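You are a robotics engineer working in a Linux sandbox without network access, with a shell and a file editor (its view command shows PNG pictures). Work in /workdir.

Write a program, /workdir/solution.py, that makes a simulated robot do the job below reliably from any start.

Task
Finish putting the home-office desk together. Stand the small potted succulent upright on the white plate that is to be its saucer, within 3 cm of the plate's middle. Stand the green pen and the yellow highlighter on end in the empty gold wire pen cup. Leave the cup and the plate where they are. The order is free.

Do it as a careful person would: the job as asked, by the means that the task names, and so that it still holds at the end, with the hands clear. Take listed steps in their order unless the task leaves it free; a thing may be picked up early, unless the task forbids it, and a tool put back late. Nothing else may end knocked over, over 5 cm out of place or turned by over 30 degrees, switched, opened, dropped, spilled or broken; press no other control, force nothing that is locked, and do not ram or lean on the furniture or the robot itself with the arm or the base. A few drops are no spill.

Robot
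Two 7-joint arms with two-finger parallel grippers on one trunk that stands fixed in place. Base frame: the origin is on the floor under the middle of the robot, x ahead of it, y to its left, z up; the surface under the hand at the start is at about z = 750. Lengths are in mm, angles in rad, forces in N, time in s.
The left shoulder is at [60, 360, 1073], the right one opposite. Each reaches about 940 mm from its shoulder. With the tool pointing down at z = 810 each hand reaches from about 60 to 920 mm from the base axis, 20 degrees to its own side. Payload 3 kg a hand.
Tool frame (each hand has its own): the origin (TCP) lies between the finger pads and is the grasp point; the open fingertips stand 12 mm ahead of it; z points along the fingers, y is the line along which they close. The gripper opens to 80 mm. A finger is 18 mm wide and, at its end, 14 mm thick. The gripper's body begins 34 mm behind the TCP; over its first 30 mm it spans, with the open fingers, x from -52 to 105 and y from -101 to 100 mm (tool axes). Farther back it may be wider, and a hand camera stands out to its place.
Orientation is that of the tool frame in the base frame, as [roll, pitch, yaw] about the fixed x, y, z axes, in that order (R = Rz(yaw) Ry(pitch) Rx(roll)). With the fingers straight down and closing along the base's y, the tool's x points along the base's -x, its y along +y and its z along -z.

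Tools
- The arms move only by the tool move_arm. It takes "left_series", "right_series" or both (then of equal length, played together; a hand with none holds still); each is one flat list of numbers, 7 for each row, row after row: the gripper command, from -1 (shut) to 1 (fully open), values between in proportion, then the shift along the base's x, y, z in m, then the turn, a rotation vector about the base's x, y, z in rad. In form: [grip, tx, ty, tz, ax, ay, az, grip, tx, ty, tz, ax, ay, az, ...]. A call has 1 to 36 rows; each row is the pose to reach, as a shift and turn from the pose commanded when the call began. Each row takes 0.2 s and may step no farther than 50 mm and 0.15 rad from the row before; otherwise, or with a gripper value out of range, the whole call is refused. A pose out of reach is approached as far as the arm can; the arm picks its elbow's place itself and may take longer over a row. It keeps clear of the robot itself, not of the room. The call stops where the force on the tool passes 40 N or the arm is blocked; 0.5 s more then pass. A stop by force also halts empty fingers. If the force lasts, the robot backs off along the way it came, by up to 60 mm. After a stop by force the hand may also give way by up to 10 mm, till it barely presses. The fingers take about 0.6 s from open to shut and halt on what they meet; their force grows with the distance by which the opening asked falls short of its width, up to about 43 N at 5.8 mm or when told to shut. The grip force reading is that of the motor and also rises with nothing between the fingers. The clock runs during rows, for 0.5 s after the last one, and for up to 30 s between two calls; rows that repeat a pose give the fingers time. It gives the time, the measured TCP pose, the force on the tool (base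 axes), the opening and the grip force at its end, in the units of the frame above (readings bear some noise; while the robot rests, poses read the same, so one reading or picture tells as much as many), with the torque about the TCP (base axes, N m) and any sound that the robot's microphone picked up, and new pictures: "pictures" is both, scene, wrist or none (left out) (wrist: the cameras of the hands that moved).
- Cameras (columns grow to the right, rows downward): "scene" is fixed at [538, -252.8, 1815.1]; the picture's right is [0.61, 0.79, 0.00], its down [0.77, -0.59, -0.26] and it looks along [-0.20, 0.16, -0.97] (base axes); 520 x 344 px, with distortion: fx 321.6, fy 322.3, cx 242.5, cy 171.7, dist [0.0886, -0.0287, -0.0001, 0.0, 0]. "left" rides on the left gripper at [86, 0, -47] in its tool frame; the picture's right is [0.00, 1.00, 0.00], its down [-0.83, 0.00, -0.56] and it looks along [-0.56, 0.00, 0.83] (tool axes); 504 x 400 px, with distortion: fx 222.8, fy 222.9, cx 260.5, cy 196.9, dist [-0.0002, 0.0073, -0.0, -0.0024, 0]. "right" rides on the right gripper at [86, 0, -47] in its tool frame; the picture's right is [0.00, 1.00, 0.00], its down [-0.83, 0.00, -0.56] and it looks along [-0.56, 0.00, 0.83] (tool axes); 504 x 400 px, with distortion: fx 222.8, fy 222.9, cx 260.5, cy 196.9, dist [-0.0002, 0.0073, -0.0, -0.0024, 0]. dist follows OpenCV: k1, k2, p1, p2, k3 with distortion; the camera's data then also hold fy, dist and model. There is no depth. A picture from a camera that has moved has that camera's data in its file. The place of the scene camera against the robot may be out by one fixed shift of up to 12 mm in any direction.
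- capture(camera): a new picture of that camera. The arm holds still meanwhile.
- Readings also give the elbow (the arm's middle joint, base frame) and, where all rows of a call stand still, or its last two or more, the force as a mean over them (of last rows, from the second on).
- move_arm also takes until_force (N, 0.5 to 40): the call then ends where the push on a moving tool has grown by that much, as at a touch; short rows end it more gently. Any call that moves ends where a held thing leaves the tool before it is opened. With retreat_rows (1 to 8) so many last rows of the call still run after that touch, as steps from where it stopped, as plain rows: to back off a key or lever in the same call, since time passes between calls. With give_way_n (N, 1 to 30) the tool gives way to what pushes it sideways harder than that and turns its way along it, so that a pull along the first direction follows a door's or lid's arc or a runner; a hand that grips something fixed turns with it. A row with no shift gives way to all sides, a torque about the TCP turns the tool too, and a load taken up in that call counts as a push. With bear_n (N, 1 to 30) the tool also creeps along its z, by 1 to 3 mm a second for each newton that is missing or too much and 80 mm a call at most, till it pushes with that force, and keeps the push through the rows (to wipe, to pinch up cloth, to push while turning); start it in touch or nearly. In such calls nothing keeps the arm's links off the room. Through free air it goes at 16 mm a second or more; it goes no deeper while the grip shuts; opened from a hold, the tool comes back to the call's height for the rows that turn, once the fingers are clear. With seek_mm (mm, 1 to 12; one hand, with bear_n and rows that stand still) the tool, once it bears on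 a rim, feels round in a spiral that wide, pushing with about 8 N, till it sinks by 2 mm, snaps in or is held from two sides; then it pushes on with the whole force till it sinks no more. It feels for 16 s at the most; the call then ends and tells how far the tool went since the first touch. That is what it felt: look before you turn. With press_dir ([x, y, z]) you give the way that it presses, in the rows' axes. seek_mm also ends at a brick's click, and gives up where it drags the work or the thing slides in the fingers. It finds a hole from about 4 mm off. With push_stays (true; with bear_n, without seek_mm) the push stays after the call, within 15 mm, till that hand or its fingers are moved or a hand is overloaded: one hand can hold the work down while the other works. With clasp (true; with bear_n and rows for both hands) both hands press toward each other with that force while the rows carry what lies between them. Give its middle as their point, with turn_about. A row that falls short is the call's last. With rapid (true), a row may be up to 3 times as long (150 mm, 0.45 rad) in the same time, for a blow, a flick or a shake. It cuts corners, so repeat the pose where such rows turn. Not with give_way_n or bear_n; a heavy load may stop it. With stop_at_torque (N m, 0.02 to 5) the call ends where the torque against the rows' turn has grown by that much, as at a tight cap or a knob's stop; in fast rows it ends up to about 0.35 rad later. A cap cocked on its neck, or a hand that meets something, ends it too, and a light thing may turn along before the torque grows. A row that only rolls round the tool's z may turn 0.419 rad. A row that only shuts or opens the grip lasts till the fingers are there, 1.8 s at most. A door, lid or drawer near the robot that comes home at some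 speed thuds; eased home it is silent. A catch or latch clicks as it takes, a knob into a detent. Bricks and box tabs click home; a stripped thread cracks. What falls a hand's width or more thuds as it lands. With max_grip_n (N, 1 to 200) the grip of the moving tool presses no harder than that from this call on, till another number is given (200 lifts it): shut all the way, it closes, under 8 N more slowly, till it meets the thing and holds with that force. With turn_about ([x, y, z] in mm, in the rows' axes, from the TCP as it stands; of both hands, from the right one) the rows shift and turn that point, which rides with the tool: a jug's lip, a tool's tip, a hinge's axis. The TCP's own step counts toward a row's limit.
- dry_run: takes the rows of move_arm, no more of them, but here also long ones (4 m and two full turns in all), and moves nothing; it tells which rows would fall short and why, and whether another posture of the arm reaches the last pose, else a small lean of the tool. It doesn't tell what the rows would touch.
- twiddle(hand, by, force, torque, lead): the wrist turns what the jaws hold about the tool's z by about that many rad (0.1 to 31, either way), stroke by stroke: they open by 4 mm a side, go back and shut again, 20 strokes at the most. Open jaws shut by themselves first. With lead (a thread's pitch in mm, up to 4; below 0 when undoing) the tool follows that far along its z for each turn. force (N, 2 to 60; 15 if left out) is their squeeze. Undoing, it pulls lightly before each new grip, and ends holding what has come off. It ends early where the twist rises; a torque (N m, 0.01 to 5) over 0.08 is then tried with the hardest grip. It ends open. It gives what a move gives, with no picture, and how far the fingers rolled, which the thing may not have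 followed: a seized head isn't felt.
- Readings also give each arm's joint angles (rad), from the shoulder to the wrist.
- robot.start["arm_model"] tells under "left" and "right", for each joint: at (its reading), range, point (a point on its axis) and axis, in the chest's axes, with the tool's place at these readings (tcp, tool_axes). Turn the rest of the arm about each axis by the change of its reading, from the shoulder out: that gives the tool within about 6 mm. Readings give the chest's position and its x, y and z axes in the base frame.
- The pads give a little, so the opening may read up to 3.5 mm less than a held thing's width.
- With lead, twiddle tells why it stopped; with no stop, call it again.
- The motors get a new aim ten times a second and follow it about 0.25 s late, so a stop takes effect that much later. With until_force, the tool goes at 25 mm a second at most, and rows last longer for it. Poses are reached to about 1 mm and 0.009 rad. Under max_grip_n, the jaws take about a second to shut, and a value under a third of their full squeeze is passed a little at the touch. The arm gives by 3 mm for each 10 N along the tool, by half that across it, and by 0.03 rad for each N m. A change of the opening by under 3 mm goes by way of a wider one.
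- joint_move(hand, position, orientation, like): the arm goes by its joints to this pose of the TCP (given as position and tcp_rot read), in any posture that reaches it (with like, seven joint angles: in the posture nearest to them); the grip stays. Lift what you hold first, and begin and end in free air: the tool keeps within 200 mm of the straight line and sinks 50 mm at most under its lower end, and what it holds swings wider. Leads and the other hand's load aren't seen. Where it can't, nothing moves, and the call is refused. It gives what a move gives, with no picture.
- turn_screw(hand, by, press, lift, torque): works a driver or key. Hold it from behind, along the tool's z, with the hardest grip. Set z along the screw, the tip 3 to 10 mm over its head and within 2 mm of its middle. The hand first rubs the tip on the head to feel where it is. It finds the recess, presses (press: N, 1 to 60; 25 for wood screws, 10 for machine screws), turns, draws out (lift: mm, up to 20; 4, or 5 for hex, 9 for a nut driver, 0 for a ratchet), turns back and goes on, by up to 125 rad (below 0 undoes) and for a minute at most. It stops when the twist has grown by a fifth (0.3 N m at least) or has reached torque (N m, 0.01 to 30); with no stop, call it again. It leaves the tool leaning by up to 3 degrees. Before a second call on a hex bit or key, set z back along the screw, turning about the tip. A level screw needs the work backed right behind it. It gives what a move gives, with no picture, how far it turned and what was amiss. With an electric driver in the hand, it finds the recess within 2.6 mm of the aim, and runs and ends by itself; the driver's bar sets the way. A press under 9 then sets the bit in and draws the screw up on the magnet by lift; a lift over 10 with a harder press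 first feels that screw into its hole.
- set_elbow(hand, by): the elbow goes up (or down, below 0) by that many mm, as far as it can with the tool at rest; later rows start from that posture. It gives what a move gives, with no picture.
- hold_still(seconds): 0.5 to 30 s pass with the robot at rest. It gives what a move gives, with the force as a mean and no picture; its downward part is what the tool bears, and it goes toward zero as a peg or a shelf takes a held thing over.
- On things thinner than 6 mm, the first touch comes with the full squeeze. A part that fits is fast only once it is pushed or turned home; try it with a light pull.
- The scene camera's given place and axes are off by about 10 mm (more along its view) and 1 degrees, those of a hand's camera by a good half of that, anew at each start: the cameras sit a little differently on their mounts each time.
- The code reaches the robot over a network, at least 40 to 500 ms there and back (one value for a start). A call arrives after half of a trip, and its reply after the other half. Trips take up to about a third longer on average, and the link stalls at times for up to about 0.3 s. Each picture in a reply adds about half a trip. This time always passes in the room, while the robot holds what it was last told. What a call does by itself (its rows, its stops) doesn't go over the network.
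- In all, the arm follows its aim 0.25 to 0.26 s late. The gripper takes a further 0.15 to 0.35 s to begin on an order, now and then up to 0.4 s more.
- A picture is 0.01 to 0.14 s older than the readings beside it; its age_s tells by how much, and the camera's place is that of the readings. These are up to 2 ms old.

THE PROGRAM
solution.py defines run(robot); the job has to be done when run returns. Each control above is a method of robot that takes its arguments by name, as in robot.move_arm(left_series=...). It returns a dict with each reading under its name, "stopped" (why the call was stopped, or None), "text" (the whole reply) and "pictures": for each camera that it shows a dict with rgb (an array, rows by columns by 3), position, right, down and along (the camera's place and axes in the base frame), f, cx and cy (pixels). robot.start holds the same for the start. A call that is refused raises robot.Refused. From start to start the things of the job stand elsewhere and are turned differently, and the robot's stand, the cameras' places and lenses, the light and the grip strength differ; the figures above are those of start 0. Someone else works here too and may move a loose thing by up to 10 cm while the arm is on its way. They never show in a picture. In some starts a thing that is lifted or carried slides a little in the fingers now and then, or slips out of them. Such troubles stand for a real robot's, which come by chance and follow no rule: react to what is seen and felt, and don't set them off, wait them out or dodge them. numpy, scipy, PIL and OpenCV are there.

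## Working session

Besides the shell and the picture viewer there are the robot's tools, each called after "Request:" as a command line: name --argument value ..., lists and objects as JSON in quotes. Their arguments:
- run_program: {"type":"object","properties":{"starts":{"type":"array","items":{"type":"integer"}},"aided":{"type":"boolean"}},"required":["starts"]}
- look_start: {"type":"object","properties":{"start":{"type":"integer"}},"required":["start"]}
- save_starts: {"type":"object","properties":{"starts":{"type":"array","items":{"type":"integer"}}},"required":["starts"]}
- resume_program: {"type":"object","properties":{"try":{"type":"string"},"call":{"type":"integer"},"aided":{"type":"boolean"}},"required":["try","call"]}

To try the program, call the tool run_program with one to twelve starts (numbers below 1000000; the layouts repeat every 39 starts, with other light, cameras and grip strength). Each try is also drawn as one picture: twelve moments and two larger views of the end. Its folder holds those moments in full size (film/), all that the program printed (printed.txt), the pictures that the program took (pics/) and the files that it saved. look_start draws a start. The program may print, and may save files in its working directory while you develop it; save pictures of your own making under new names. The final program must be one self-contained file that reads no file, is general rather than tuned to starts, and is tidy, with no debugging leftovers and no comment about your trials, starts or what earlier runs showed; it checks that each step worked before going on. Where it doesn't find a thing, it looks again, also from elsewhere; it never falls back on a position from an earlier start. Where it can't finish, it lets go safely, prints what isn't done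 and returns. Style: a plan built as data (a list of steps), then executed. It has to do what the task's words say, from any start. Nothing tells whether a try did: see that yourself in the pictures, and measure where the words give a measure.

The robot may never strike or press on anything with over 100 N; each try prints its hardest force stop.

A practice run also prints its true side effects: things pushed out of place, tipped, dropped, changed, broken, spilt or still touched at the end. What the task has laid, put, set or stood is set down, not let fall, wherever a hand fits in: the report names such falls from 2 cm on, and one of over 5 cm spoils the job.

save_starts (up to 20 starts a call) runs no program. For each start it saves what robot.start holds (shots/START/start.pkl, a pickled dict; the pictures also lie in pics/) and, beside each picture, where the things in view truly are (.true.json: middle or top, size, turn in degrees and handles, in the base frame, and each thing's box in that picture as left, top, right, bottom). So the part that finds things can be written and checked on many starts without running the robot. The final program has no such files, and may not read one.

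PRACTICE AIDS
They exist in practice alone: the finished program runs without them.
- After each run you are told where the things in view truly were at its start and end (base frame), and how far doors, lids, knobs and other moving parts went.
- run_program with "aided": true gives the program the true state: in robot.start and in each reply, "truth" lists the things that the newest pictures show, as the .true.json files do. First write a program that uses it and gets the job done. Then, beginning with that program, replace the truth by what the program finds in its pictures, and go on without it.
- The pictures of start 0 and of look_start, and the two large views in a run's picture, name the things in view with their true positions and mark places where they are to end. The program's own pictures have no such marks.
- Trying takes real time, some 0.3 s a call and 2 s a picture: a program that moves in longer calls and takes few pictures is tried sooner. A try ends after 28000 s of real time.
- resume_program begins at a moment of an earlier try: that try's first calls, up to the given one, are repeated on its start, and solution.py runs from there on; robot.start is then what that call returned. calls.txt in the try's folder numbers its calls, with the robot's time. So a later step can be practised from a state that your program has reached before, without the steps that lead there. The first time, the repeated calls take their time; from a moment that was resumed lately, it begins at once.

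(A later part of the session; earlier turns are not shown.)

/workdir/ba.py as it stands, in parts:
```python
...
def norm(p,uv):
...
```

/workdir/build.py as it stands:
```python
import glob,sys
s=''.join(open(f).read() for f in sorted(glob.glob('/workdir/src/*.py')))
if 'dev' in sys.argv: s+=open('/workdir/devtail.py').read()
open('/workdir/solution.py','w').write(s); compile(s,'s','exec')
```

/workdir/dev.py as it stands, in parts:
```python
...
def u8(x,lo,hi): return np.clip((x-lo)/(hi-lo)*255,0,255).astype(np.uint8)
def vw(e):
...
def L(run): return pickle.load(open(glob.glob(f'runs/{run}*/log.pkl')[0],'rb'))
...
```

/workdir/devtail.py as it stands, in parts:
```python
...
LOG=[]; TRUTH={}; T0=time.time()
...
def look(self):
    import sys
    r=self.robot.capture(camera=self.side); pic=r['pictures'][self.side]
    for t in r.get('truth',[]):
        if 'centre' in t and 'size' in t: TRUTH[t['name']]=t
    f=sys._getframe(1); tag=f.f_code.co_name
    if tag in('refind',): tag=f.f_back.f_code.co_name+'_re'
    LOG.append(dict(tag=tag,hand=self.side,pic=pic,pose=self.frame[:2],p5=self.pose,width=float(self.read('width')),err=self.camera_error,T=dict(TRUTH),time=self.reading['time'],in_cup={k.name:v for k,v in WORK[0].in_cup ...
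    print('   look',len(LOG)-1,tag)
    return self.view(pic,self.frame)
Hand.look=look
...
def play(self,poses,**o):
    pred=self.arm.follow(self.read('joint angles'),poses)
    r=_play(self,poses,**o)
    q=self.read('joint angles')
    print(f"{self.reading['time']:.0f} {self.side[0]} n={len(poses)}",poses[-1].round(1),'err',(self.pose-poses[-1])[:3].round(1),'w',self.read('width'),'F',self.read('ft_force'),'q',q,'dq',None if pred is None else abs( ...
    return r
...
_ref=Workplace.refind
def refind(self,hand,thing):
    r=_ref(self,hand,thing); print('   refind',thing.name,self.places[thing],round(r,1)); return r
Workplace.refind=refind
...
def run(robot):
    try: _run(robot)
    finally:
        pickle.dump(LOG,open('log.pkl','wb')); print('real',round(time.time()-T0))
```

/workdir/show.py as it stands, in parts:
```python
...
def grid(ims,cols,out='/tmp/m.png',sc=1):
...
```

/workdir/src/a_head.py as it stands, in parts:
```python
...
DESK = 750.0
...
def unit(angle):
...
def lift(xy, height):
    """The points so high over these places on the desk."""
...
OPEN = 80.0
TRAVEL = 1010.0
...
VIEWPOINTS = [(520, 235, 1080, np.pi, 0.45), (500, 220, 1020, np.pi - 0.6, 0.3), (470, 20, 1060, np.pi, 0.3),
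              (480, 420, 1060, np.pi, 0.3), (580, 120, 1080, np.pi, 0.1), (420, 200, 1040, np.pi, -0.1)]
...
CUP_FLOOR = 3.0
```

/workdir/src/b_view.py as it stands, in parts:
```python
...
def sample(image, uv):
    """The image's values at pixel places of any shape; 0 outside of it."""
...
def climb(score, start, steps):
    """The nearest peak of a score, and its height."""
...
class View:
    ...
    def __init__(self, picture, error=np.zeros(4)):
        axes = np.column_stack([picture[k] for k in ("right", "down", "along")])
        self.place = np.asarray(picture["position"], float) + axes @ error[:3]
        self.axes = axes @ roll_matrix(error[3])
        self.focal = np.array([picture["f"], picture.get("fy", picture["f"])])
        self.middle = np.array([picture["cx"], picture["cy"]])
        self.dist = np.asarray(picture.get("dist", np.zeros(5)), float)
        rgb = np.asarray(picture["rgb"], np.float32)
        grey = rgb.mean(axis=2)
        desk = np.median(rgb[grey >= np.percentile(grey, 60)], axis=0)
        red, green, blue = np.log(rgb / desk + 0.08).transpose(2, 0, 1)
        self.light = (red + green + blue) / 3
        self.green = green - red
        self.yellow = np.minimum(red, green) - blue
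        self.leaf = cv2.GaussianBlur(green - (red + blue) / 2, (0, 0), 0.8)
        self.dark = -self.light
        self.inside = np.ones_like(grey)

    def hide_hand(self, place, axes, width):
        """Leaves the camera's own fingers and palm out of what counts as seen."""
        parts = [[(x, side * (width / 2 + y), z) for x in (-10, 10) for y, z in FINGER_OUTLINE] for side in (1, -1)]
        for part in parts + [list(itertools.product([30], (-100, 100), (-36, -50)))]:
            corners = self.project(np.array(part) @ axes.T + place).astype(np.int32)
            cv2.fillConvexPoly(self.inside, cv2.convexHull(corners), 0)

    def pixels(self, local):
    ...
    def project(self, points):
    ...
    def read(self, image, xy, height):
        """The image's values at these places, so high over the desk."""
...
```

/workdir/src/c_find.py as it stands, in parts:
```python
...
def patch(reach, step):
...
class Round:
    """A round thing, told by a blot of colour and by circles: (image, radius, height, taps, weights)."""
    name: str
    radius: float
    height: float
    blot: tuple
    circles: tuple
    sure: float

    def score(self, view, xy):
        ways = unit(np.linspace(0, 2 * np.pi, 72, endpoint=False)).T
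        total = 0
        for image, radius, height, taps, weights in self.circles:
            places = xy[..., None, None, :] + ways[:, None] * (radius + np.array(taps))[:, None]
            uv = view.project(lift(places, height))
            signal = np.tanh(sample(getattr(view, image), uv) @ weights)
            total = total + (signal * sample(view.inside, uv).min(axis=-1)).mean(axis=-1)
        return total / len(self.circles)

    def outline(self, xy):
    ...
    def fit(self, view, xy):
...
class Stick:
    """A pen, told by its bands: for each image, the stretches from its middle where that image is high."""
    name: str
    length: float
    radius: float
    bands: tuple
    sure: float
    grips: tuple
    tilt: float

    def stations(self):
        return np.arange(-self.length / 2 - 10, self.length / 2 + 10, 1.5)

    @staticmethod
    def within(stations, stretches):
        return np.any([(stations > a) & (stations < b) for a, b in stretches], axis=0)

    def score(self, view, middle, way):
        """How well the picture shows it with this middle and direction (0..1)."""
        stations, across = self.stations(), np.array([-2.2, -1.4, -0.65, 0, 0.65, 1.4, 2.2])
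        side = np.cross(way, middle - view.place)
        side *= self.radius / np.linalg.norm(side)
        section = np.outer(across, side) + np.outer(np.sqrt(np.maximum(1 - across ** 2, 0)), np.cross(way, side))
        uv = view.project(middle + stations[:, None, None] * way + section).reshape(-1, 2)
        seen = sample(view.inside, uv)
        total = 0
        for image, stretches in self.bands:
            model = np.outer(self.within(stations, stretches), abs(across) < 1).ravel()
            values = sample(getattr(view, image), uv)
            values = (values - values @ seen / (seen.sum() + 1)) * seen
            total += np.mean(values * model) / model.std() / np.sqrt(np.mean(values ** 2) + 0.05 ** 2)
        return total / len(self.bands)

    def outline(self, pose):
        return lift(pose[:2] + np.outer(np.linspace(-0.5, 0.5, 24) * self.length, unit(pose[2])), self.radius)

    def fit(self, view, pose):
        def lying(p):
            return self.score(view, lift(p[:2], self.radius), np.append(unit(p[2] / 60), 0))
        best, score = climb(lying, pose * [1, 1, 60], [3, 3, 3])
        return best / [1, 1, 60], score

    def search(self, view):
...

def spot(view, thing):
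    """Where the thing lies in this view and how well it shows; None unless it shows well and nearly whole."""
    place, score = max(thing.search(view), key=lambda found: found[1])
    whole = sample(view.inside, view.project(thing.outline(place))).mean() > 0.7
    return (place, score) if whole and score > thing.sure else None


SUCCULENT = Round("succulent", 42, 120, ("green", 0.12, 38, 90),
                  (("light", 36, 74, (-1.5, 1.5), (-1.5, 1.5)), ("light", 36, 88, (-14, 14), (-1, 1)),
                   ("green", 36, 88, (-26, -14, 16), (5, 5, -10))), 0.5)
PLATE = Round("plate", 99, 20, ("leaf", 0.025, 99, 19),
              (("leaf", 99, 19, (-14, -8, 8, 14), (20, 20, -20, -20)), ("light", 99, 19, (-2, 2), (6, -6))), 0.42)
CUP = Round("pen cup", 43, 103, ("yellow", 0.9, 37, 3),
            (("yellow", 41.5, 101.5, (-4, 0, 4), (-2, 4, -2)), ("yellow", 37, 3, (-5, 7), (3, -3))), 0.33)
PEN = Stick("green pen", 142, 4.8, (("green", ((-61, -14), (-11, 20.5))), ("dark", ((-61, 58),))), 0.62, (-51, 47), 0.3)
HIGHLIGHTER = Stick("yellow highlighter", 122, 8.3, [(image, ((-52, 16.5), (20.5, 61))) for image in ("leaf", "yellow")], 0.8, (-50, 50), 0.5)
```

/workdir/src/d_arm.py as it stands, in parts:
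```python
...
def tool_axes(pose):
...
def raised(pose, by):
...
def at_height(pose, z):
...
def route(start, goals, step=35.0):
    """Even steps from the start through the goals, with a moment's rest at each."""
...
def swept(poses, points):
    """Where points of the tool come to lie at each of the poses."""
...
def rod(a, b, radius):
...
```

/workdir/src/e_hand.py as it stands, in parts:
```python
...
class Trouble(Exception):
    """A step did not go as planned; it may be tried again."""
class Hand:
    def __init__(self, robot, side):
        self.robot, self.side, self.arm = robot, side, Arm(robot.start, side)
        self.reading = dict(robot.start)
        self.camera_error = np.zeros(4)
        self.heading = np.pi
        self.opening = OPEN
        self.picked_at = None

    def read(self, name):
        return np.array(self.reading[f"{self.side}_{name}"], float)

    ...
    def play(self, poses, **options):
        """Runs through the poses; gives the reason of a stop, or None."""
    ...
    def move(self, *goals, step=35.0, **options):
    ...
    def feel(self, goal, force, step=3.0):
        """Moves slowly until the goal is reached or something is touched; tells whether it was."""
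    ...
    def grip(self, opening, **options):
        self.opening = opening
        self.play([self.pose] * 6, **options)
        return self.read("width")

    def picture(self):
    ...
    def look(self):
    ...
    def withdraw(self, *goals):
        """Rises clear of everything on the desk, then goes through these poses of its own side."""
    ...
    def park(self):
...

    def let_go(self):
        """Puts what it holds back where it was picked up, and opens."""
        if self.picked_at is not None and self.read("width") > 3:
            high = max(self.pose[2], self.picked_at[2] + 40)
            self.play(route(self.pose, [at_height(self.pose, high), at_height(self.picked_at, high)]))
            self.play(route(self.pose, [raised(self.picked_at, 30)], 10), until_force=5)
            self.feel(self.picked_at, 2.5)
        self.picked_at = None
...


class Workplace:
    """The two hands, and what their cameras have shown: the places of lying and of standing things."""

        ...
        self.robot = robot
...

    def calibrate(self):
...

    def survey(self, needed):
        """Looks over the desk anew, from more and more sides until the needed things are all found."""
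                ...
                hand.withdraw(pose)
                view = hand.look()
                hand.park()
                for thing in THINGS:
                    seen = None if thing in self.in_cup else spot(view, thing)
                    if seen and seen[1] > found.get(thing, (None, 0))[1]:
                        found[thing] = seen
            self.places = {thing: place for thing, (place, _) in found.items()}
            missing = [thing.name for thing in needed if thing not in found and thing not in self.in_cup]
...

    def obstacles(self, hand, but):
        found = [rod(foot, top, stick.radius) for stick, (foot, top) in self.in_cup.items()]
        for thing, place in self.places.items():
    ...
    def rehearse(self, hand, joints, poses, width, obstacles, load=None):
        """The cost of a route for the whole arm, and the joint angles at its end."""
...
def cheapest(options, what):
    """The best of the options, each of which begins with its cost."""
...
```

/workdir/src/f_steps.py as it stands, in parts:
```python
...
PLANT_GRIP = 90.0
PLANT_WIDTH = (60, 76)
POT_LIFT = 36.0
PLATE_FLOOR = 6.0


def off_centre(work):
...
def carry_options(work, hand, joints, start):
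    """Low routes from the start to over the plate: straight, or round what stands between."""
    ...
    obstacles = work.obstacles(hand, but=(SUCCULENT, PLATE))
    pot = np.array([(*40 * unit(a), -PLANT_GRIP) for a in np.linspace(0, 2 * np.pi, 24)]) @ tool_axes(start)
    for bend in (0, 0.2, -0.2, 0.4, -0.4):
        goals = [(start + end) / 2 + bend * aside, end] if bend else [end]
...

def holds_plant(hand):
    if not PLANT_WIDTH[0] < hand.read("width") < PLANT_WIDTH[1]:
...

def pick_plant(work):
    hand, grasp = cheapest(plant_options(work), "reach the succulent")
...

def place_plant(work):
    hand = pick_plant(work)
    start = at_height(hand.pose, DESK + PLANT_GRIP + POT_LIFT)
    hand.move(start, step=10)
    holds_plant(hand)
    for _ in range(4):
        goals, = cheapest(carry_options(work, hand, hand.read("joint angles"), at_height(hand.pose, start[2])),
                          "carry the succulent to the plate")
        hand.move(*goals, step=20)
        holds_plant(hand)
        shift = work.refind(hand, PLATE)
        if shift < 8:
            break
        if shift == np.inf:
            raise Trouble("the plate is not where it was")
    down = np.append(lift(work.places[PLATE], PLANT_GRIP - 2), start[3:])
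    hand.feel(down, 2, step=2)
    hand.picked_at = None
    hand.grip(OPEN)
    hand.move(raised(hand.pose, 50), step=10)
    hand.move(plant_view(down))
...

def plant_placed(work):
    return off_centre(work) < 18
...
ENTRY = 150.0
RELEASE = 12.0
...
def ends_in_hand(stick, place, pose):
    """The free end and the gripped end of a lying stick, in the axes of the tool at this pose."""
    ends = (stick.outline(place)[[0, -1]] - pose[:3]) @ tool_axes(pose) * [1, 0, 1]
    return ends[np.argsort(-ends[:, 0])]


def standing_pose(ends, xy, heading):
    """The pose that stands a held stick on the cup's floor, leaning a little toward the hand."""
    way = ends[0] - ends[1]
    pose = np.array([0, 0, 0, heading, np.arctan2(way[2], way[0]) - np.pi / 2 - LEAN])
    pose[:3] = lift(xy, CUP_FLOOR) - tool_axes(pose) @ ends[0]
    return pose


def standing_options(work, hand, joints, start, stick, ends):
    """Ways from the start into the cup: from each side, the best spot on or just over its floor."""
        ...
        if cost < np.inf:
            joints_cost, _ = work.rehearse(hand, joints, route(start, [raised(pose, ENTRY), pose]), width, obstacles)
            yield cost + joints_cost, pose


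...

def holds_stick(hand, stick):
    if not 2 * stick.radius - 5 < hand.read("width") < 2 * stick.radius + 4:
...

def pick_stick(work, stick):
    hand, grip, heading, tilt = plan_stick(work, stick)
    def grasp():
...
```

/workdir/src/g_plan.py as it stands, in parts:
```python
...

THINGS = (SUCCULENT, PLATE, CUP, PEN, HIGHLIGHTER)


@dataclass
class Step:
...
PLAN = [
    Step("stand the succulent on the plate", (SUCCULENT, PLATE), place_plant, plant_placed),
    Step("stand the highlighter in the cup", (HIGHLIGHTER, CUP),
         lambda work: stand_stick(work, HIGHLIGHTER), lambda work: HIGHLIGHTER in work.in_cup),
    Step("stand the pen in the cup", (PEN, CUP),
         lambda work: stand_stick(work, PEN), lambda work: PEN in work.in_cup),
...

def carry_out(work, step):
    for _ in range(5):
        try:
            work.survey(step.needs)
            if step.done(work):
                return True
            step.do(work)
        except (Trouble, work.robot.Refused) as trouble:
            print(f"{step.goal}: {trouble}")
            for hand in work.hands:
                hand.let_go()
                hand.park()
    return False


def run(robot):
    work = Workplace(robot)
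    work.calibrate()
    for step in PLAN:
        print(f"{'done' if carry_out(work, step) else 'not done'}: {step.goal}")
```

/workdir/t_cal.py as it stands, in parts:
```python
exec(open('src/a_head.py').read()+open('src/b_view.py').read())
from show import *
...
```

View /tmp/m.png

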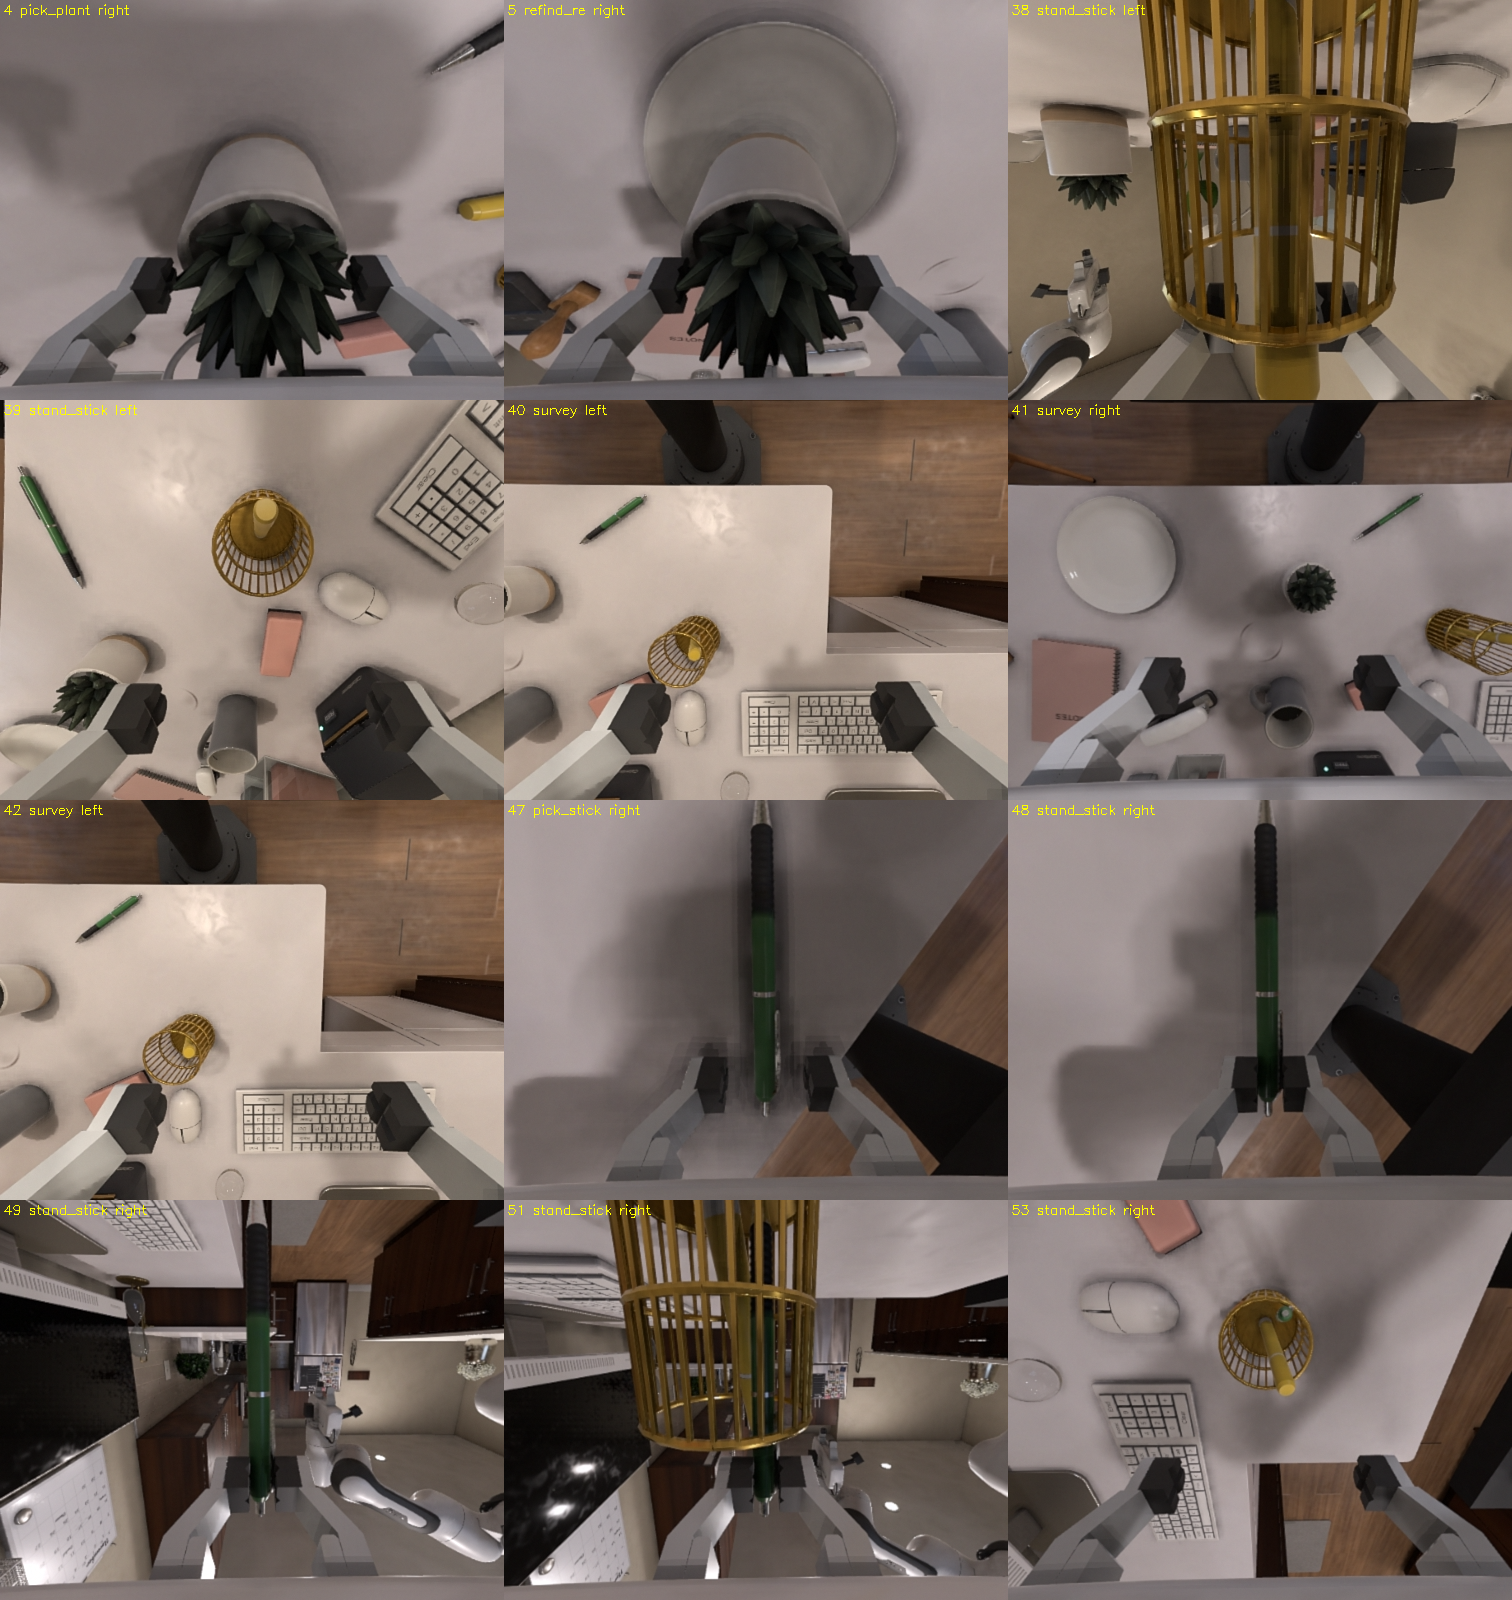

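```bash
cd /workdir; grep -B2 -A1 "r n=6 .* w 69" runs/007_start7/printed.txt | grep " r n=" | sed 's/ q \[[^]]*\]//' | cut -c1-130; sed -n 1,3p runs/007_start7/calls.txt | cut -c1-300; python - <<'E'
from dev import *
l=L('007')
for i,e in enumerate(l):
    if e['tag']=='pick_plant': t=e['T']['potted succulent']; print(i,t['centre'],t['yaw'],t['size'],e['pose'][0])
for i in (5,16):
    v=vw(l[i]); print(PLATE.fit(v,l[i]['places']['plate']))
print(SUCCULENT.fit(vw(l[4]),l[4]['places']['succulent']))
for i in (36,37,38,50,51,52): print(i,CUP.fit(vw(l[i]),l[i]['places']['pen cup']))
print(l[53]['T']['pen'],l[53]['T']['highlighter'])
E
```

```text
50 r n=15 [ 502.1 -175.   840.     3.1    0. ] err [ 0.2 -0.2 -0.3] w 80.1 F [0.4 0.6 0.6] dq 0.01 
52 r n=6 [ 502.3 -175.2  839.7    3.1    0. ] err [0.1 0.1 0.3] w 69.2 F [-0.6 -0.1  2.8] dq 0.01 
54 r n=6 [ 502.4 -175.1  876.     3.1    0. ] err [-0.1  0.1 -1.1] w 69.2 F [-0.3 -0.3 -1.9] dq 0.01 
59 r n=19 [ 452.  -500.   876.     3.1    0. ] err [ 0.5 -0.5  0.6] w 69.2 F [ 0.6  0.2 -3.1] dq 0.01 
106 r n=15 [ 500.  -176.4  840.     3.1    0. ] err [-0.5 -0.8 -0.8] w 80.1 F [-1.1 -0.1 -0.1] dq 0.01 
109 r n=6 [ 499.5 -177.2  839.2    3.1   -0. ] err [0.1 0.1 0.1] w 69.7 F [0.2 0.  0.1] dq 0.01 
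111 r n=6 [ 499.6 -177.1  876.     3.1    0. ] err [0.6 1.9 4.6] w 25.0 F [0.2 1.6 5.5] dq 0.01 stopped in row 6 (right hand): the
154 r n=16 [ 507.1 -172.5  840.     3.1    0. ] err [-0.4  1.5  0.8] w 80.2 F [-0.7 -0.3  0.5] dq 0.0 
156 r n=6 [ 506.7 -171.   840.8    3.1    0. ] err [0.1 0.  0.3] w 69.2 F [-0.3 -1.1  2.6] dq 0.0 
158 r n=6 [ 506.8 -171.   876.     3.1    0. ] err [ 0.2 -0.8 -0.3] w 69.2 F [ 0.1  0.  -1.6] dq 0.0 
162 r n=19 [ 452.7 -499.8  876.     3.1    0. ] err [1.3 1.4 0.1] w 69.2 F [-0.1 -0.3 -1.8] dq 0.0 
208 r n=15 [ 506.  -170.   840.     3.1    0. ] err [ 0.4 -1.1  0.9] w 80.1 F [0.1 0.6 0.4] dq 0.01 
211 r n=6 [ 506.4 -171.1  840.9    3.1   -0. ] err [0.  0.1 0. ] w 69.4 F [-0.1  0.3  0.2] dq 0.01 
212 r n=6 [ 506.4 -171.   876.     3.1   -0. ] err [-0.1  0.5 -0.1] w 69.4 F [ 0.4  0.1 -3. ] dq 0.0 
217 r n=19 [ 452.3 -499.6  876.     3.1   -0. ] err [-0.9  0.6  0.1] w 69.1 F [-0.6  0.  -3.7] dq 0.0 
264 r n=15 [ 506.6 -171.1  840.     3.1    0. ] err [ 1.  -0.6  2.2] w 80.1 F [-0.6  0.5  0.2] dq 0.02 
266 r n=6 [ 507.6 -171.7  842.2    3.1    0. ] err [ 0.1 -0.1  0.2] w 69.3 F [-0.4  0.4 -0.5] dq 0.0 
268 r n=6 [ 507.7 -171.8  876.     3.1    0. ] err [0.5 0.9 1.8] w 31.7 F [-1.7 -1.1  9.8] dq 0.01 stopped in row 6 (right hand): 
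1 2.6 s move_arm
2 2.7 s capture
3 5.4 s move_arm
4 [503.0, -175.0, 810.0] -133.0 [80.0, 80.0, 120.0] [ 502.3 -175.2  839.7]
10 [502.0, -177.0, 810.0] -133.0 [80.0, 80.0, 120.0] [ 499.5 -177.2  839.2]
15 [507.0, -173.0, 810.0] -130.0 [80.0, 80.0, 120.0] [ 506.7 -171.   840.8]
21 [507.0, -170.0, 810.0] -129.0 [80.0, 80.0, 120.0] [ 506.4 -171.1  840.9]
27 [508.0, -171.0, 810.0] -129.0 [80.0, 80.0, 120.0] [ 507.6 -171.7  842.2]
(array([ 455.9, -497.3]), np.float64(0.3702592781210813))
(array([ 455.8, -497.3]), np.float64(0.3715342545935228))
(array([ 502.8, -175.8]), np.float64(0.40300339912521593))
36 (array([591.4, 118.1]), np.float64(0.1080838594073869))
37 (array([602.5, 107.7]), np.float64(0.37293529531548114))
38 (array([602.2, 108.5]), np.float64(0.30881294489959876))
50 (array([594. , 101.9]), np.float64(0.11699797529766677))
51 (array([600. , 113.6]), np.float64(0.3834736520305455))
52 (array([600.2, 114.3]), np.float64(0.36168637182824714))
{'name': 'pen', 'centre': [584.0, 87.0, 824.0], 'size': [142.0, 12.0, 10.0], 'yaw': 98.0, 'tilt': 100, 'foot_top_z': [753.0, 895.0]} {'name': 'highlighter', 'centre': [591.0, 124.0, 814.0], 'size': [122.0, 17.0, 17.0], 'yaw': 118.0, 'tilt': 108, 'foot_top_z': [753.0, 875.0]}
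```

```bash
cd /workdir; python - <<'E'
from dev import *
l=L('007'); ims=[]
for i in (53,54,55,39):
    e=l[i]; v=vw(e); c=v.project(lift(e['places']['pen cup'],70)).astype(int); x=np.clip(c[0],70,434); y=np.clip(c[1],70,330); sl=np.s_[y-70:y+70,x-70:x+70]
    ims+=[e['pic']['rgb'][sl],u8(v.light,-1.5,.3)[sl],u8(v.green,-.5,.5)[sl],u8(v.yellow,0,1.2)[sl],u8(v.yellow+1.0*v.light+2*v.green,-.6,.8)[sl]]
    print(CUP.fit(v,e['places']['pen cup']))
grid(ims,5,sc=2)
E
```

```text
(array([599.5, 107.7]), np.float64(0.5051982651087538))
(array([598.4, 112.2]), np.float64(0.5551581696512224))
(array([594.8, 105.1]), np.float64(0.5378198327502783))
(array([598.6, 111.3]), np.float64(0.5576505913294851))
```

View /tmp/m.png

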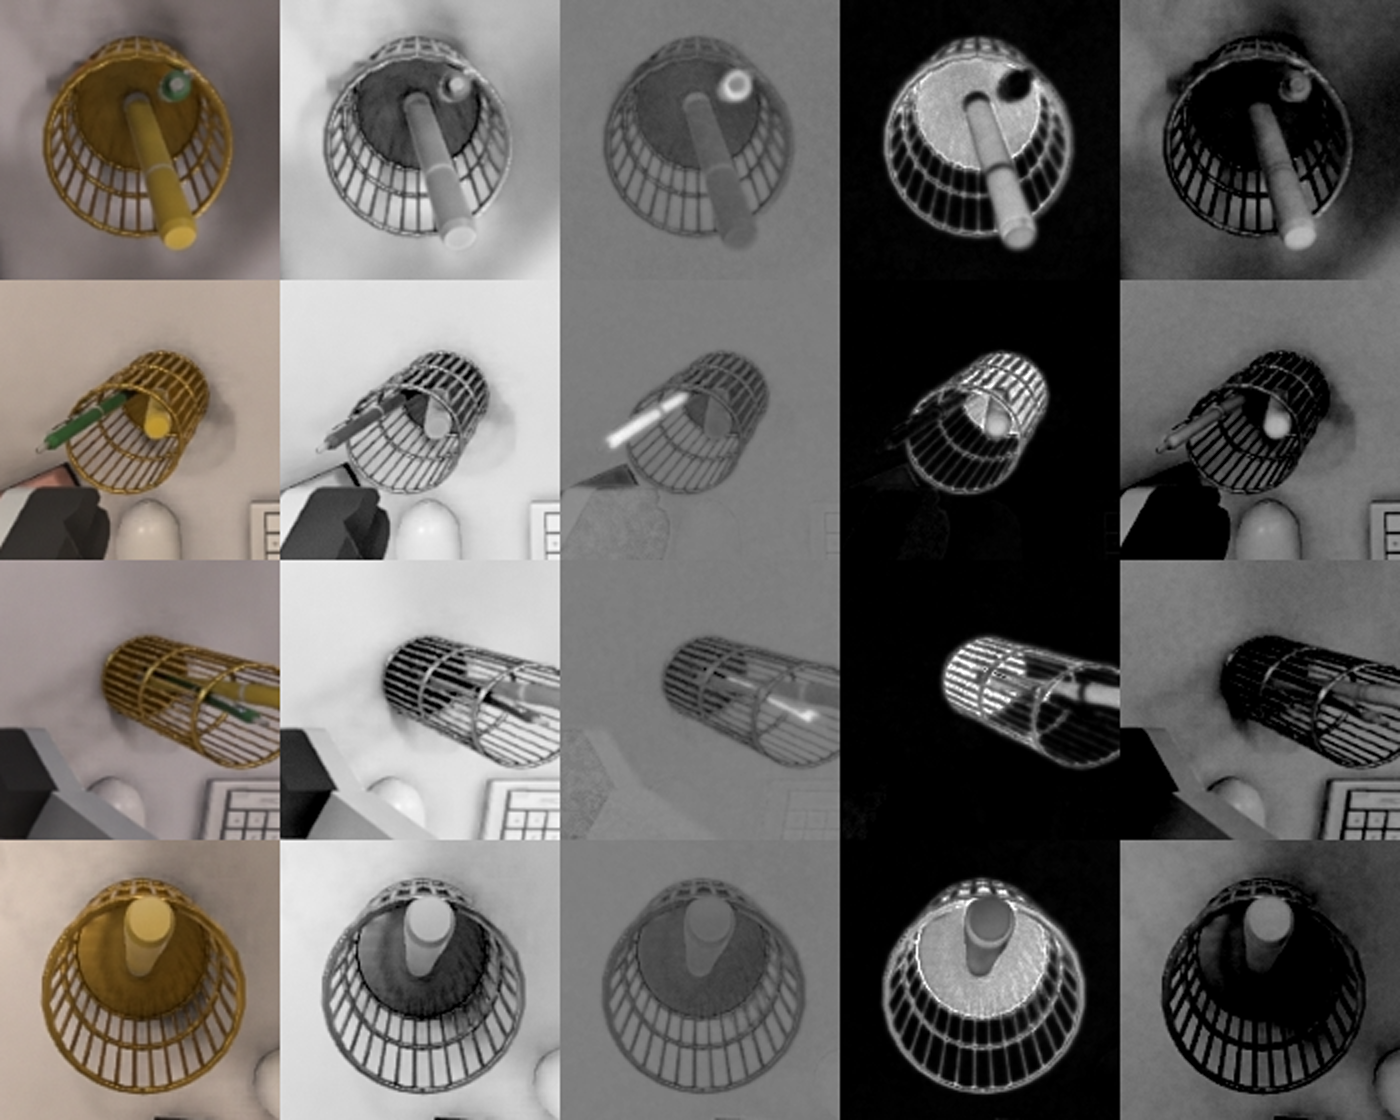

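```bash
cd /workdir; python - <<'E'
s=open('src/b_view.py').read()
s=s.replace("""        self.dark = -self.light
""","""        self.lemon = np.maximum(self.yellow + 2.7 * np.minimum(self.green, 0), 0)
        self.dark = -self.light
""")
s=s.replace("""    def hide_hand(self, place, axes, width):
        \"\"\"Leaves the camera's own fingers and palm out of what counts as seen.\"\"\"
""","""    def hide(self, points):
        \"\"\"Leaves what lies behind the hull of these points out of what counts as seen.\"\"\"
        cv2.fillConvexPoly(self.inside, cv2.convexHull(self.project(points).astype(np.int32)), 0)

    def hide_hand(self, place, axes, width):
""").replace("""            corners = self.project(np.array(part) @ axes.T + place).astype(np.int32)
            cv2.fillConvexPoly(self.inside, cv2.convexHull(corners), 0)
""","""            self.hide(np.array(part) @ axes.T + place)
""")
open('src/b_view.py','w').write(s)
s=open('src/c_find.py').read()
s=s.replace("""            total = total + (signal * sample(view.inside, uv).min(axis=-1)).mean(axis=-1)
""","""            seen = sample(view.inside, uv).min(axis=-1)
            total = total + (signal * seen).mean(axis=-1) / np.maximum(seen.mean(axis=-1), 0.7)
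""")
a=s.index("    def stations"); b=s.index("    def outline(self, pose)")
s=s[:a]+'''    @staticmethod
    def within(stations, stretches):
        return np.any([(stations > a) & (stations < b) for a, b in stretches], axis=0)

    def score(self, view, middle, way, step=1.5):
        """How well the picture shows it with this middle and direction (0..1)."""
        stations = np.arange(-self.length / 2 - 10, self.length / 2 + 10, step)
        across = np.array([-2.2, -1.4, -0.65, 0, 0.65, 1.4, 2.2])
        side = np.cross(way, middle - view.place)
        side *= self.radius / np.linalg.norm(side, axis=-1, keepdims=True)
        skin = np.array([(1, s, a, np.sqrt(max(1 - a * a, 0))) for s in stations for a in across])
        uv = view.project(skin @ np.stack([middle, way, side, np.cross(way, side)], axis=-2))
        seen = sample(view.inside, uv)
        total = 0
        for image, stretches in self.bands:
            model = np.outer(self.within(stations, stretches), abs(across) < 1).ravel()
            values = sample(getattr(view, image), uv)
            values = (values - ((values * seen).sum(-1) / (seen.sum(-1) + 1))[..., None]) * seen
            total += (values * model).mean(-1) / model.std() / np.sqrt((values ** 2).mean(-1) + 0.05 ** 2)
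        return total / len(self.bands)

'''+s[b:]
s=s.replace('''def spot(view''','''def standing(views, stick, cup):
    """The foot and the top of a stick that stands in the cup, and how well the views show it so."""
    def ends(p):
        foot, at_rim = lift(cup + p[..., :2], CUP_FLOOR), lift(cup + p[..., 2:], CUP.height)
        return foot, (at_rim - foot) / np.linalg.norm(at_rim - foot, axis=-1, keepdims=True)

    def score(p, sign, step):
        foot, way = ends(p)
        outside = np.maximum(np.linalg.norm(p.reshape(*p.shape[:-1], 2, 2), axis=-1) + stick.radius - 42, 0).sum(-1)
        return np.mean([stick.score(view, foot + way * stick.length / 2, sign * way, step)
                        for view in views], axis=0) - outside / 50

    feet, rims = (grid[np.linalg.norm(grid, axis=-1) < 36] for grid in (patch(30, 12), patch(36, 6)))
    tries = np.array([np.append(foot, rim) for foot in feet for rim in rims])
    best, fit = max((climb(lambda p: score(p, sign, 2), tries[k], [4, 4, 3, 3]) for sign in (1, -1)
                     for k in np.argsort(-score(tries, sign, 9))[:2]), key=lambda found: found[1])
    foot, way = ends(best)
    return (foot, foot + way * stick.length), fit


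def spot(view''')
s=s.replace('for image in ("leaf", "yellow")]','for image in ("lemon", "yellow")]')
open('src/c_find.py','w').write(s)
E
python t1.py highlighter; python - <<'E'
from dev import *
l=L('007')
for idx in ((39,40),(53,54),(53,55),(40,41),(0,1)):
    vs=[vw(l[i]) for i in idx]
    for st in (PEN,HIGHLIGHTER):
        t0=time.time(); (f,t),s=standing(vs,st,np.array([600.,110])); print(idx,st.name,f,(f+t)/2,round(s,2),round(time.time()-t0,1))
E
```

```text
time 1.342920152580037
highlighter left 12 12 good [89. 93.] bad 0.63 mean [-0.3 -0.3 -0. ] max [2.4 2.1 1.4]
survey left 12 12 good [92. 93.] bad 0.39 mean [ 0.3 -0.9 -0.1] max [2.9 6.4 1. ]
v1 left 12 12 good [90. 94.] bad 0.42 mean [ 0.7 -0.2 -0.1] max [3.2 2.8 1. ]
v2 left 12 12 good [92. 94.] bad 0.43 mean [-0.5 -0.2  0.1] max [2.1 4.1 1.2]
v3 left 11 11 good [92. 94.] bad 0.5 mean [-0.1 -0.7 -0. ] max [2.9 5.1 1.1]
v4 left 12 12 good [92. 94.] bad 0.38 mean [ 0.3 -0.5  0. ] max [2.2 4.9 0.8]
BAD (15, 'highlighter', 'left') [100.  89.  63.] [ 579.8 -140.5]
BAD (0, 'pot', 'right') [  13. -100.   60.] [604.2 317.9]
BAD (1, 'v3', 'right') [   0. -100.   58.] [640.4 177.9]
BAD (4, 'pen', 'left') [   0. -100.   55.] [559.6 122.9]
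LOW (7, 'pot_hi', 'right') [100.  87.  31.] [  3.3 -15.1 179.8 343.9]
LOW (22, 'pot_hi', 'right') [100.  89.  47.] [  1.1  -0.1   0.1 413. ]
LOW (15, 'highlighter', 'left') [100.  89.  63.] [ -0.7  -1.2   0.2 216.1]
LOW (3, 'v1', 'left') [100.  90.  36.] [ -0.4  -1.4   0.5 386.6]
(39, 40) green pen [627.7 128.4 753. ] [620.5 125.8 823.6] 0.18 1.1
(39, 40) yellow highlighter [628.6 103.6 753. ] [614.7 120.  810.1] 0.62 1.0
(53, 54) green pen [597.5  79.4 753. ] [581.6  93.7 820.7] 0.44 1.0
(53, 54) yellow highlighter [630.4 102.6 753. ] [605.  116.2 806.8] 0.5 0.9
(53, 55) green pen [580.3  92.8 753. ] [582.4  84.6 823.5] 0.41 1.2
(53, 55) yellow highlighter [589.8 130.3 753. ] [588.4 122.2 813.4] 0.48 0.9
(40, 41) green pen [616.3  81.1 753. ] [604.7 107.8 817.7] 0.16 1.2
(40, 41) yellow highlighter [601.1 143.4 753. ] [594.5 133.4 812.8] 0.45 1.3
(0, 1) green pen [619.8 106.2 753. ] [601.7  90.7 819.9] 0.15 1.2
(0, 1) yellow highlighter [616.7  80.7 753. ] [599.8  97.7 809.1] 0.35 1.3
```

```bash
cd /workdir; python - <<'E'
s=open('src/e_hand.py').read()
s=s.replace("""        self.picked_at = None

    def read""","""        self.picked_at = None
        self.held_width = None

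    def read""")
a=s.index("    def let_go"); b=s.index("class Workplace")
s=s[:a]+'''    def take(self, thing, force):
        """Shuts the fingers on the thing, and notes where it came from."""
        self.picked_at, self.held = self.pose, thing
        self.grip(0, max_grip_n=force)
        self.check_hold()

    def holds(self):
        return self.held is not None and self.held.widths[0] < self.read("width") < self.held.widths[1]

    def check_hold(self):
        if not self.holds():
            raise Trouble(f"the {self.held.name} is not in the fingers")

    def release(self, opening):
        self.held = None
        self.grip(opening)
        self.play(route(self.pose, [raised(self.pose, 50)], 8))

    def let_go(self):
        """Puts what it holds back where it was picked up, and opens."""
        if self.holds():
            high = max(self.pose[2], self.picked_at[2] + 30)
            if high > self.picked_at[2] + 60:
                high = max(high, TRAVEL)
            way_back = [at_height(self.pose, high), at_height(self.picked_at, high), raised(self.picked_at, 30)]
            if not self.play(route(self.pose, way_back, 20)):
                self.feel(self.picked_at, 2.5)
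        if self.held:
            self.release(min(self.held.widths[1] + 12, OPEN))


'''+s[b:]
s=s.replace("self.held_width = None","self.held = None")
s=s.replace("""        self.play([self.pose] * 6, **options)
        return self.read("width")
""","""        self.play([self.pose] * 6, **options)
""")
a=s.index("    def survey"); b=s.index("    def obstacles")
s=s[:a]+'''    def survey(self):
        """Looks over the desk anew, from more and more sides until all the things are found."""
        found, self.in_cup = {}, {}
        for pose in VIEWPOINTS:
            for hand in self.hands:
                hand.opening = OPEN
                hand.withdraw(pose)
                view = hand.look()
                hand.park()
                for thing in THINGS:
                    seen = None if thing in self.in_cup else spot(view, thing)
                    if seen and seen[1] > found.get(thing, (None, 0))[1]:
                        found[thing] = seen
            self.places = {thing: place for thing, (place, _) in found.items()}
            if CUP in self.places and not all(map(self.knows, STICKS)):
                self.look_into_cup()
            if all(map(self.knows, THINGS)):
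                return

    def knows(self, thing):
        return thing in self.places or thing in self.in_cup

    def look_into_cup(self):
        """Finds the sticks that stand in the cup, from two sides; their ends are kept relative to its middle."""
        hand, views = self.hands[0], []
        for side in (85, -85):
            hand.move(np.array([*self.places[CUP] + [30, side], TRAVEL, np.pi, 0.1]))
            views.append(hand.look())
        hand.park()
        cup = self.places[CUP] = np.mean([CUP.fit(view, self.places[CUP])[0] for view in views], axis=0)
        for stick in STICKS:
            if stick not in self.places:
                ends, fit = standing(views, stick, cup)
                print('   standing', stick.name, ends[0], np.mean(ends, 0), round(fit, 2))
                if fit > 0.33:
                    self.in_cup[stick] = ends - np.append(cup, 0)

    def refind(self, hand, thing, hidden=None):
        """Looks for the thing from where the hand is; gives how far it lies from where it was last seen."""
        view, last = hand.look(), self.places[thing]
        if hidden is not None:
            view.hide(hidden)
        place, score = thing.fit(view, last)
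        if score < thing.sure:
            place, score = spot(view, thing) or (place, score)
        print('   score', round(score, 2))
        if score < 0.7 * thing.sure:
            return np.inf
        self.places[thing] = place
        return np.linalg.norm(thing.outline(place) - thing.outline(last), axis=1).max()

'''+s[b:]
s=s.replace("found = [rod(foot, top, stick.radius) for stick, (foot, top) in self.in_cup.items()]","found = [rod(*ends + np.append(self.places[CUP], 0), stick.radius) for stick, ends in self.in_cup.items()]")
open('src/e_hand.py','w').write(s)

s=open('src/c_find.py').read()
s=s.replace("""    circles: tuple
    sure: float
""","""    circles: tuple
    sure: float
    widths: tuple = ()
""").replace("(5, 5, -10))), 0.5)","(5, 5, -10))), 0.5, (60, 76))")
s=s.replace("""    tilt: float

""","""    tilt: float

    @property
    def widths(self):
        return 2 * self.radius - 5, 2 * self.radius + 5

""")
s=s.replace("step=1.5):","step=1.5, bands=None):").replace("for image, stretches in self.bands:\n            model","for image, stretches in self.bands[:bands]:\n            model").replace("total / len(self.bands)","total / len(self.bands[:bands])").replace("sign * way, step)","sign * way, step, bands=1)")
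s=s.replace("return (foot, foot + way * stick.length), fit","return np.array([foot, foot + way * stick.length]), fit")
s=s.replace('''def spot(view''','''def held(view, stick, frame, ends):
    """The ends of a held stick in the tool's axes, as it may have slid or swung from these; and the fit."""
    place, axes, _ = frame

    def moved(p):
        turn = Rotation.from_rotvec([0, p[2] / 100, 0]).as_matrix()
        way = (ends[1] - ends[0]) / stick.length
        return (ends + p[0] * way + p[1] * np.cross(way, [0, 1, 0])) @ turn.T + [0, p[3], 0]

    def score(p):
        a, b = moved(p) @ axes.T + place
        return stick.score(view, (a + b) / 2, (b - a) / stick.length, step=1) - (p[1] / 25) ** 2 - abs(p[2]) / 1000

    tries = [np.array([slide, 0, swing, 0.0]) for slide in range(-24, 25, 4) for swing in range(-60, 61, 10)]
    best, fit = climb(score, max(tries, key=score), [2, 1, 4, 0.5])
    print('   held', best, round(fit, 2))
    return moved(best * [1, 1, 1, 0]), fit


def spot(view''')
s+="STICKS = (HIGHLIGHTER, PEN)\nTHINGS = (SUCCULENT, PLATE, CUP, *STICKS)\n"
open('src/c_find.py','w').write(s)

s=open('src/f_steps.py').read()
s=s.replace("PLANT_WIDTH = (60, 76)\n","").replace("POT_LIFT = 36.0","POT_LIFT = 33.0")
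a=s.index("def holds_plant"); b=s.index("def pick_plant"); s=s[:a]+s[b:]
s=s.replace('''    pot = np.array([(*40 * unit(a), -PLANT_GRIP) for a in np.linspace(0, 2 * np.pi, 24)]) @ tool_axes(start)
''','''    pot = POT @ tool_axes(start)
''').replace("PLATE_FLOOR = 6.0\n","PLATE_FLOOR = 6.0\nPOT = np.array([(*42 * unit(a), z) for a in np.linspace(0, 2 * np.pi, 24) for z in (-PLANT_GRIP, 10)])\n")
s=s.replace('''    hand.look()
    if hand.pose[2] > grasp[2] + 6:
        raise Trouble("the fingers met something beside the succulent")
    hand.picked_at = hand.pose
    hand.grip(0, max_grip_n=22)
    holds_plant(hand)
''','''    if hand.pose[2] > grasp[2] + 6 or work.refind(hand, SUCCULENT) > 10:
        raise Trouble("the fingers did not get round the succulent")
    hand.take(SUCCULENT, 22)
''')
a=s.index("def place_plant"); b=s.index("def plant_placed")
s=s[:a]+'''def place_plant(work):
    hand = pick_plant(work)
    start = at_height(hand.pose, DESK + PLANT_GRIP + POT_LIFT)
    hand.move(start, step=10)
    for _ in range(4):
        hand.check_hold()
        goals, = cheapest(carry_options(work, hand, hand.read("joint angles"), at_height(hand.pose, start[2])),
                          "carry the succulent to the plate")
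        hand.move(*goals, step=16)
        shift = work.refind(hand, PLATE, hidden=hand.pose[:3] + POT)
        if shift == np.inf:
            break
        if shift < 8:
            hand.feel(np.append(lift(work.places[PLATE], PLANT_GRIP - 2), start[3:]), 2, step=2)
            hand.release(OPEN)
            return
    raise Trouble("the plate is not where it was")


'''+s[b:]
s=s.replace('''    """The free end and the gripped end of a lying stick, in the axes of the tool at this pose."""
    ends = (stick.outline(place)[[0, -1]] - pose[:3]) @ tool_axes(pose) * [1, 0, 1]
    return ends[np.argsort(-ends[:, 0])]
''','''    """The ends of a lying stick in the axes of the tool at this pose, once the fingers have centred it."""
    return (stick.outline(place)[[0, -1]] - pose[:3]) @ tool_axes(pose) * [1, 0, 1]


def free_end(ends):
    return max(ends, key=np.linalg.norm)
''')
s=s.replace("    way = ends[0] - ends[1]\n","    way = free_end(ends) - ends.mean(axis=0)\n").replace("tool_axes(pose) @ ends[0]\n    return pose\n",'''tool_axes(pose) @ free_end(ends)
    return pose


def cup_view(work, heading):
    """The pose from which the camera looks down into the cup."""
    return np.array([*work.places[CUP], TRAVEL, heading, -0.15])
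''')
s=s.replace('''            joints_cost, _ = work.rehearse(hand, joints, route(start, [raised(pose, ENTRY), pose]), width, obstacles)
            yield cost + joints_cost, pose
''','''            poses = route(start, [cup_view(work, heading), raised(pose, ENTRY), pose])
            yield cost + work.rehearse(hand, joints, poses, width, obstacles)[0], pose
''')
a=s.index("def holds_stick"); b=s.index("def pick_stick"); s=s[:a]+s[b:]
a=s.index("    hand.look()\n    if hand.pose[2] > grasp()[2]")
s=s[:a]+'''    if hand.pose[2] > grasp()[2] + 2.5 or work.refind(hand, stick) > 10:
        raise Trouble(f"the fingers did not get round the {stick.name}")
    hand.take(stick, 30)
    return hand, ends_in_hand(stick, work.places[stick], hand.pose)


def measure_hold(hand, ends):
    hand.check_hold()
    measured, fit = held(hand.look(), hand.held, hand.frame, ends)
    return measured


def stand_stick(work, stick):
    hand, ends = pick_stick(work, stick)
    measure_hold(hand, ends)
    hand.move(raised(hand.pose, 40), step=12)
    measure_hold(hand, ends)
    for _ in range(4):
        hand.move(at_height(hand.pose, TRAVEL))
        pose, = cheapest(standing_options(work, hand, hand.read("joint angles"), hand.pose, stick, ends), "reach the cup")
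        hand.move(cup_view(work, pose[3]))
        cup = work.places[CUP]
        shift = work.refind(hand, CUP)
        if shift == np.inf:
            break
        if shift > 15:
            continue
        pose[:2] += work.places[CUP] - cup
        hand.move(raised(pose, ENTRY))
        measure_hold(hand, ends)
        hand.feel(pose, 2, step=4)
        hand.check_hold()
        foot = swept([hand.pose], free_end(ends))[0]
        if foot[2] < DESK + CUP_FLOOR + 17 and work.refind(hand, CUP) < 12:
            hand.release(2 * stick.radius + RELEASE)
            return
    raise Trouble(f"the {stick.name} did not go into the cup")
'''
open('src/f_steps.py','w').write(s)
s=open('src/g_plan.py').read()
s=s.replace("THINGS = (SUCCULENT, PLATE, CUP, PEN, HIGHLIGHTER)\n\n\n","")
a=s.index("def carry_out")
s=s[:a]+'''def carry_out(work, step):
    for _ in range(8):
        missing = [thing.name for thing in step.needs if not work.knows(thing)]
        if missing:
            print(f"{step.goal}: could not find the {' and the '.join(missing)}")
            return False
        if step.done(work):
            return True
        try:
            step.do(work)
        except (Trouble, work.robot.Refused) as trouble:
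            print(f"{step.goal}: {trouble}")
        for hand in work.hands:
            hand.let_go()
            hand.park()
        work.survey()
    return False


def run(robot):
    work = Workplace(robot)
    work.calibrate()
    work.survey()
    for step in PLAN:
        print(f"{'done' if carry_out(work, step) else 'not done'}: {step.goal}")
'''
open('src/g_plan.py','w').write(s)
s=open('devtail.py').read()
s=s.replace("def refind(self,hand,thing):\n    r=_ref(self,hand,thing)","def refind(self,hand,thing,**k):\n    r=_ref(self,hand,thing,**k)")
s=s.replace("if tag in('refind',): tag=f.f_back.f_code.co_name+'_re'","ends=f.f_locals.get('ends') if tag=='measure_hold' else None\n    if tag=='refind': tag='re_'+f.f_back.f_locals['thing'].name.split()[-1]")
s=s.replace("LOG.append(dict(tag=tag,","LOG.append(dict(tag=tag,ends=ends,held=self.held and self.held.name,")
s=s.replace("print(f\"{self.reading['time']:.0f}","if VERB or r or pred is None or abs(pred[0][-1]-q).max()>.15: print(f\"{self.reading['time']:.0f}").replace("LOG=[];","VERB=False; LOG=[];").replace("r or '')","(r or '')[:75])").replace("    print('   look',len(LOG)-1,tag)\n","")
s=s.replace("print('   refind',thing.name,self.places[thing],round(r,1))","DET.append(f'{len(LOG)-1} refind {thing.name} {self.places[thing]} {r:.1f}')")
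s=s.replace("VERB=False;","VERB=False; DET=[];").replace("pickle.dump(LOG,open('log.pkl','wb'));","pickle.dump(LOG,open('log.pkl','wb')); open('det.txt','w').write('\\n'.join(DET));")
s+='''_print=print
def print(*a):
    t=' '.join(map(str,a)); DET.append(t)
    if not t.startswith('   ') and 'changed by as' not in t and not t.startswith('done'): _print(t[:170])
'''
open('devtail.py','w').write(s)
E
python build.py dev
```

```text
(no output)
```

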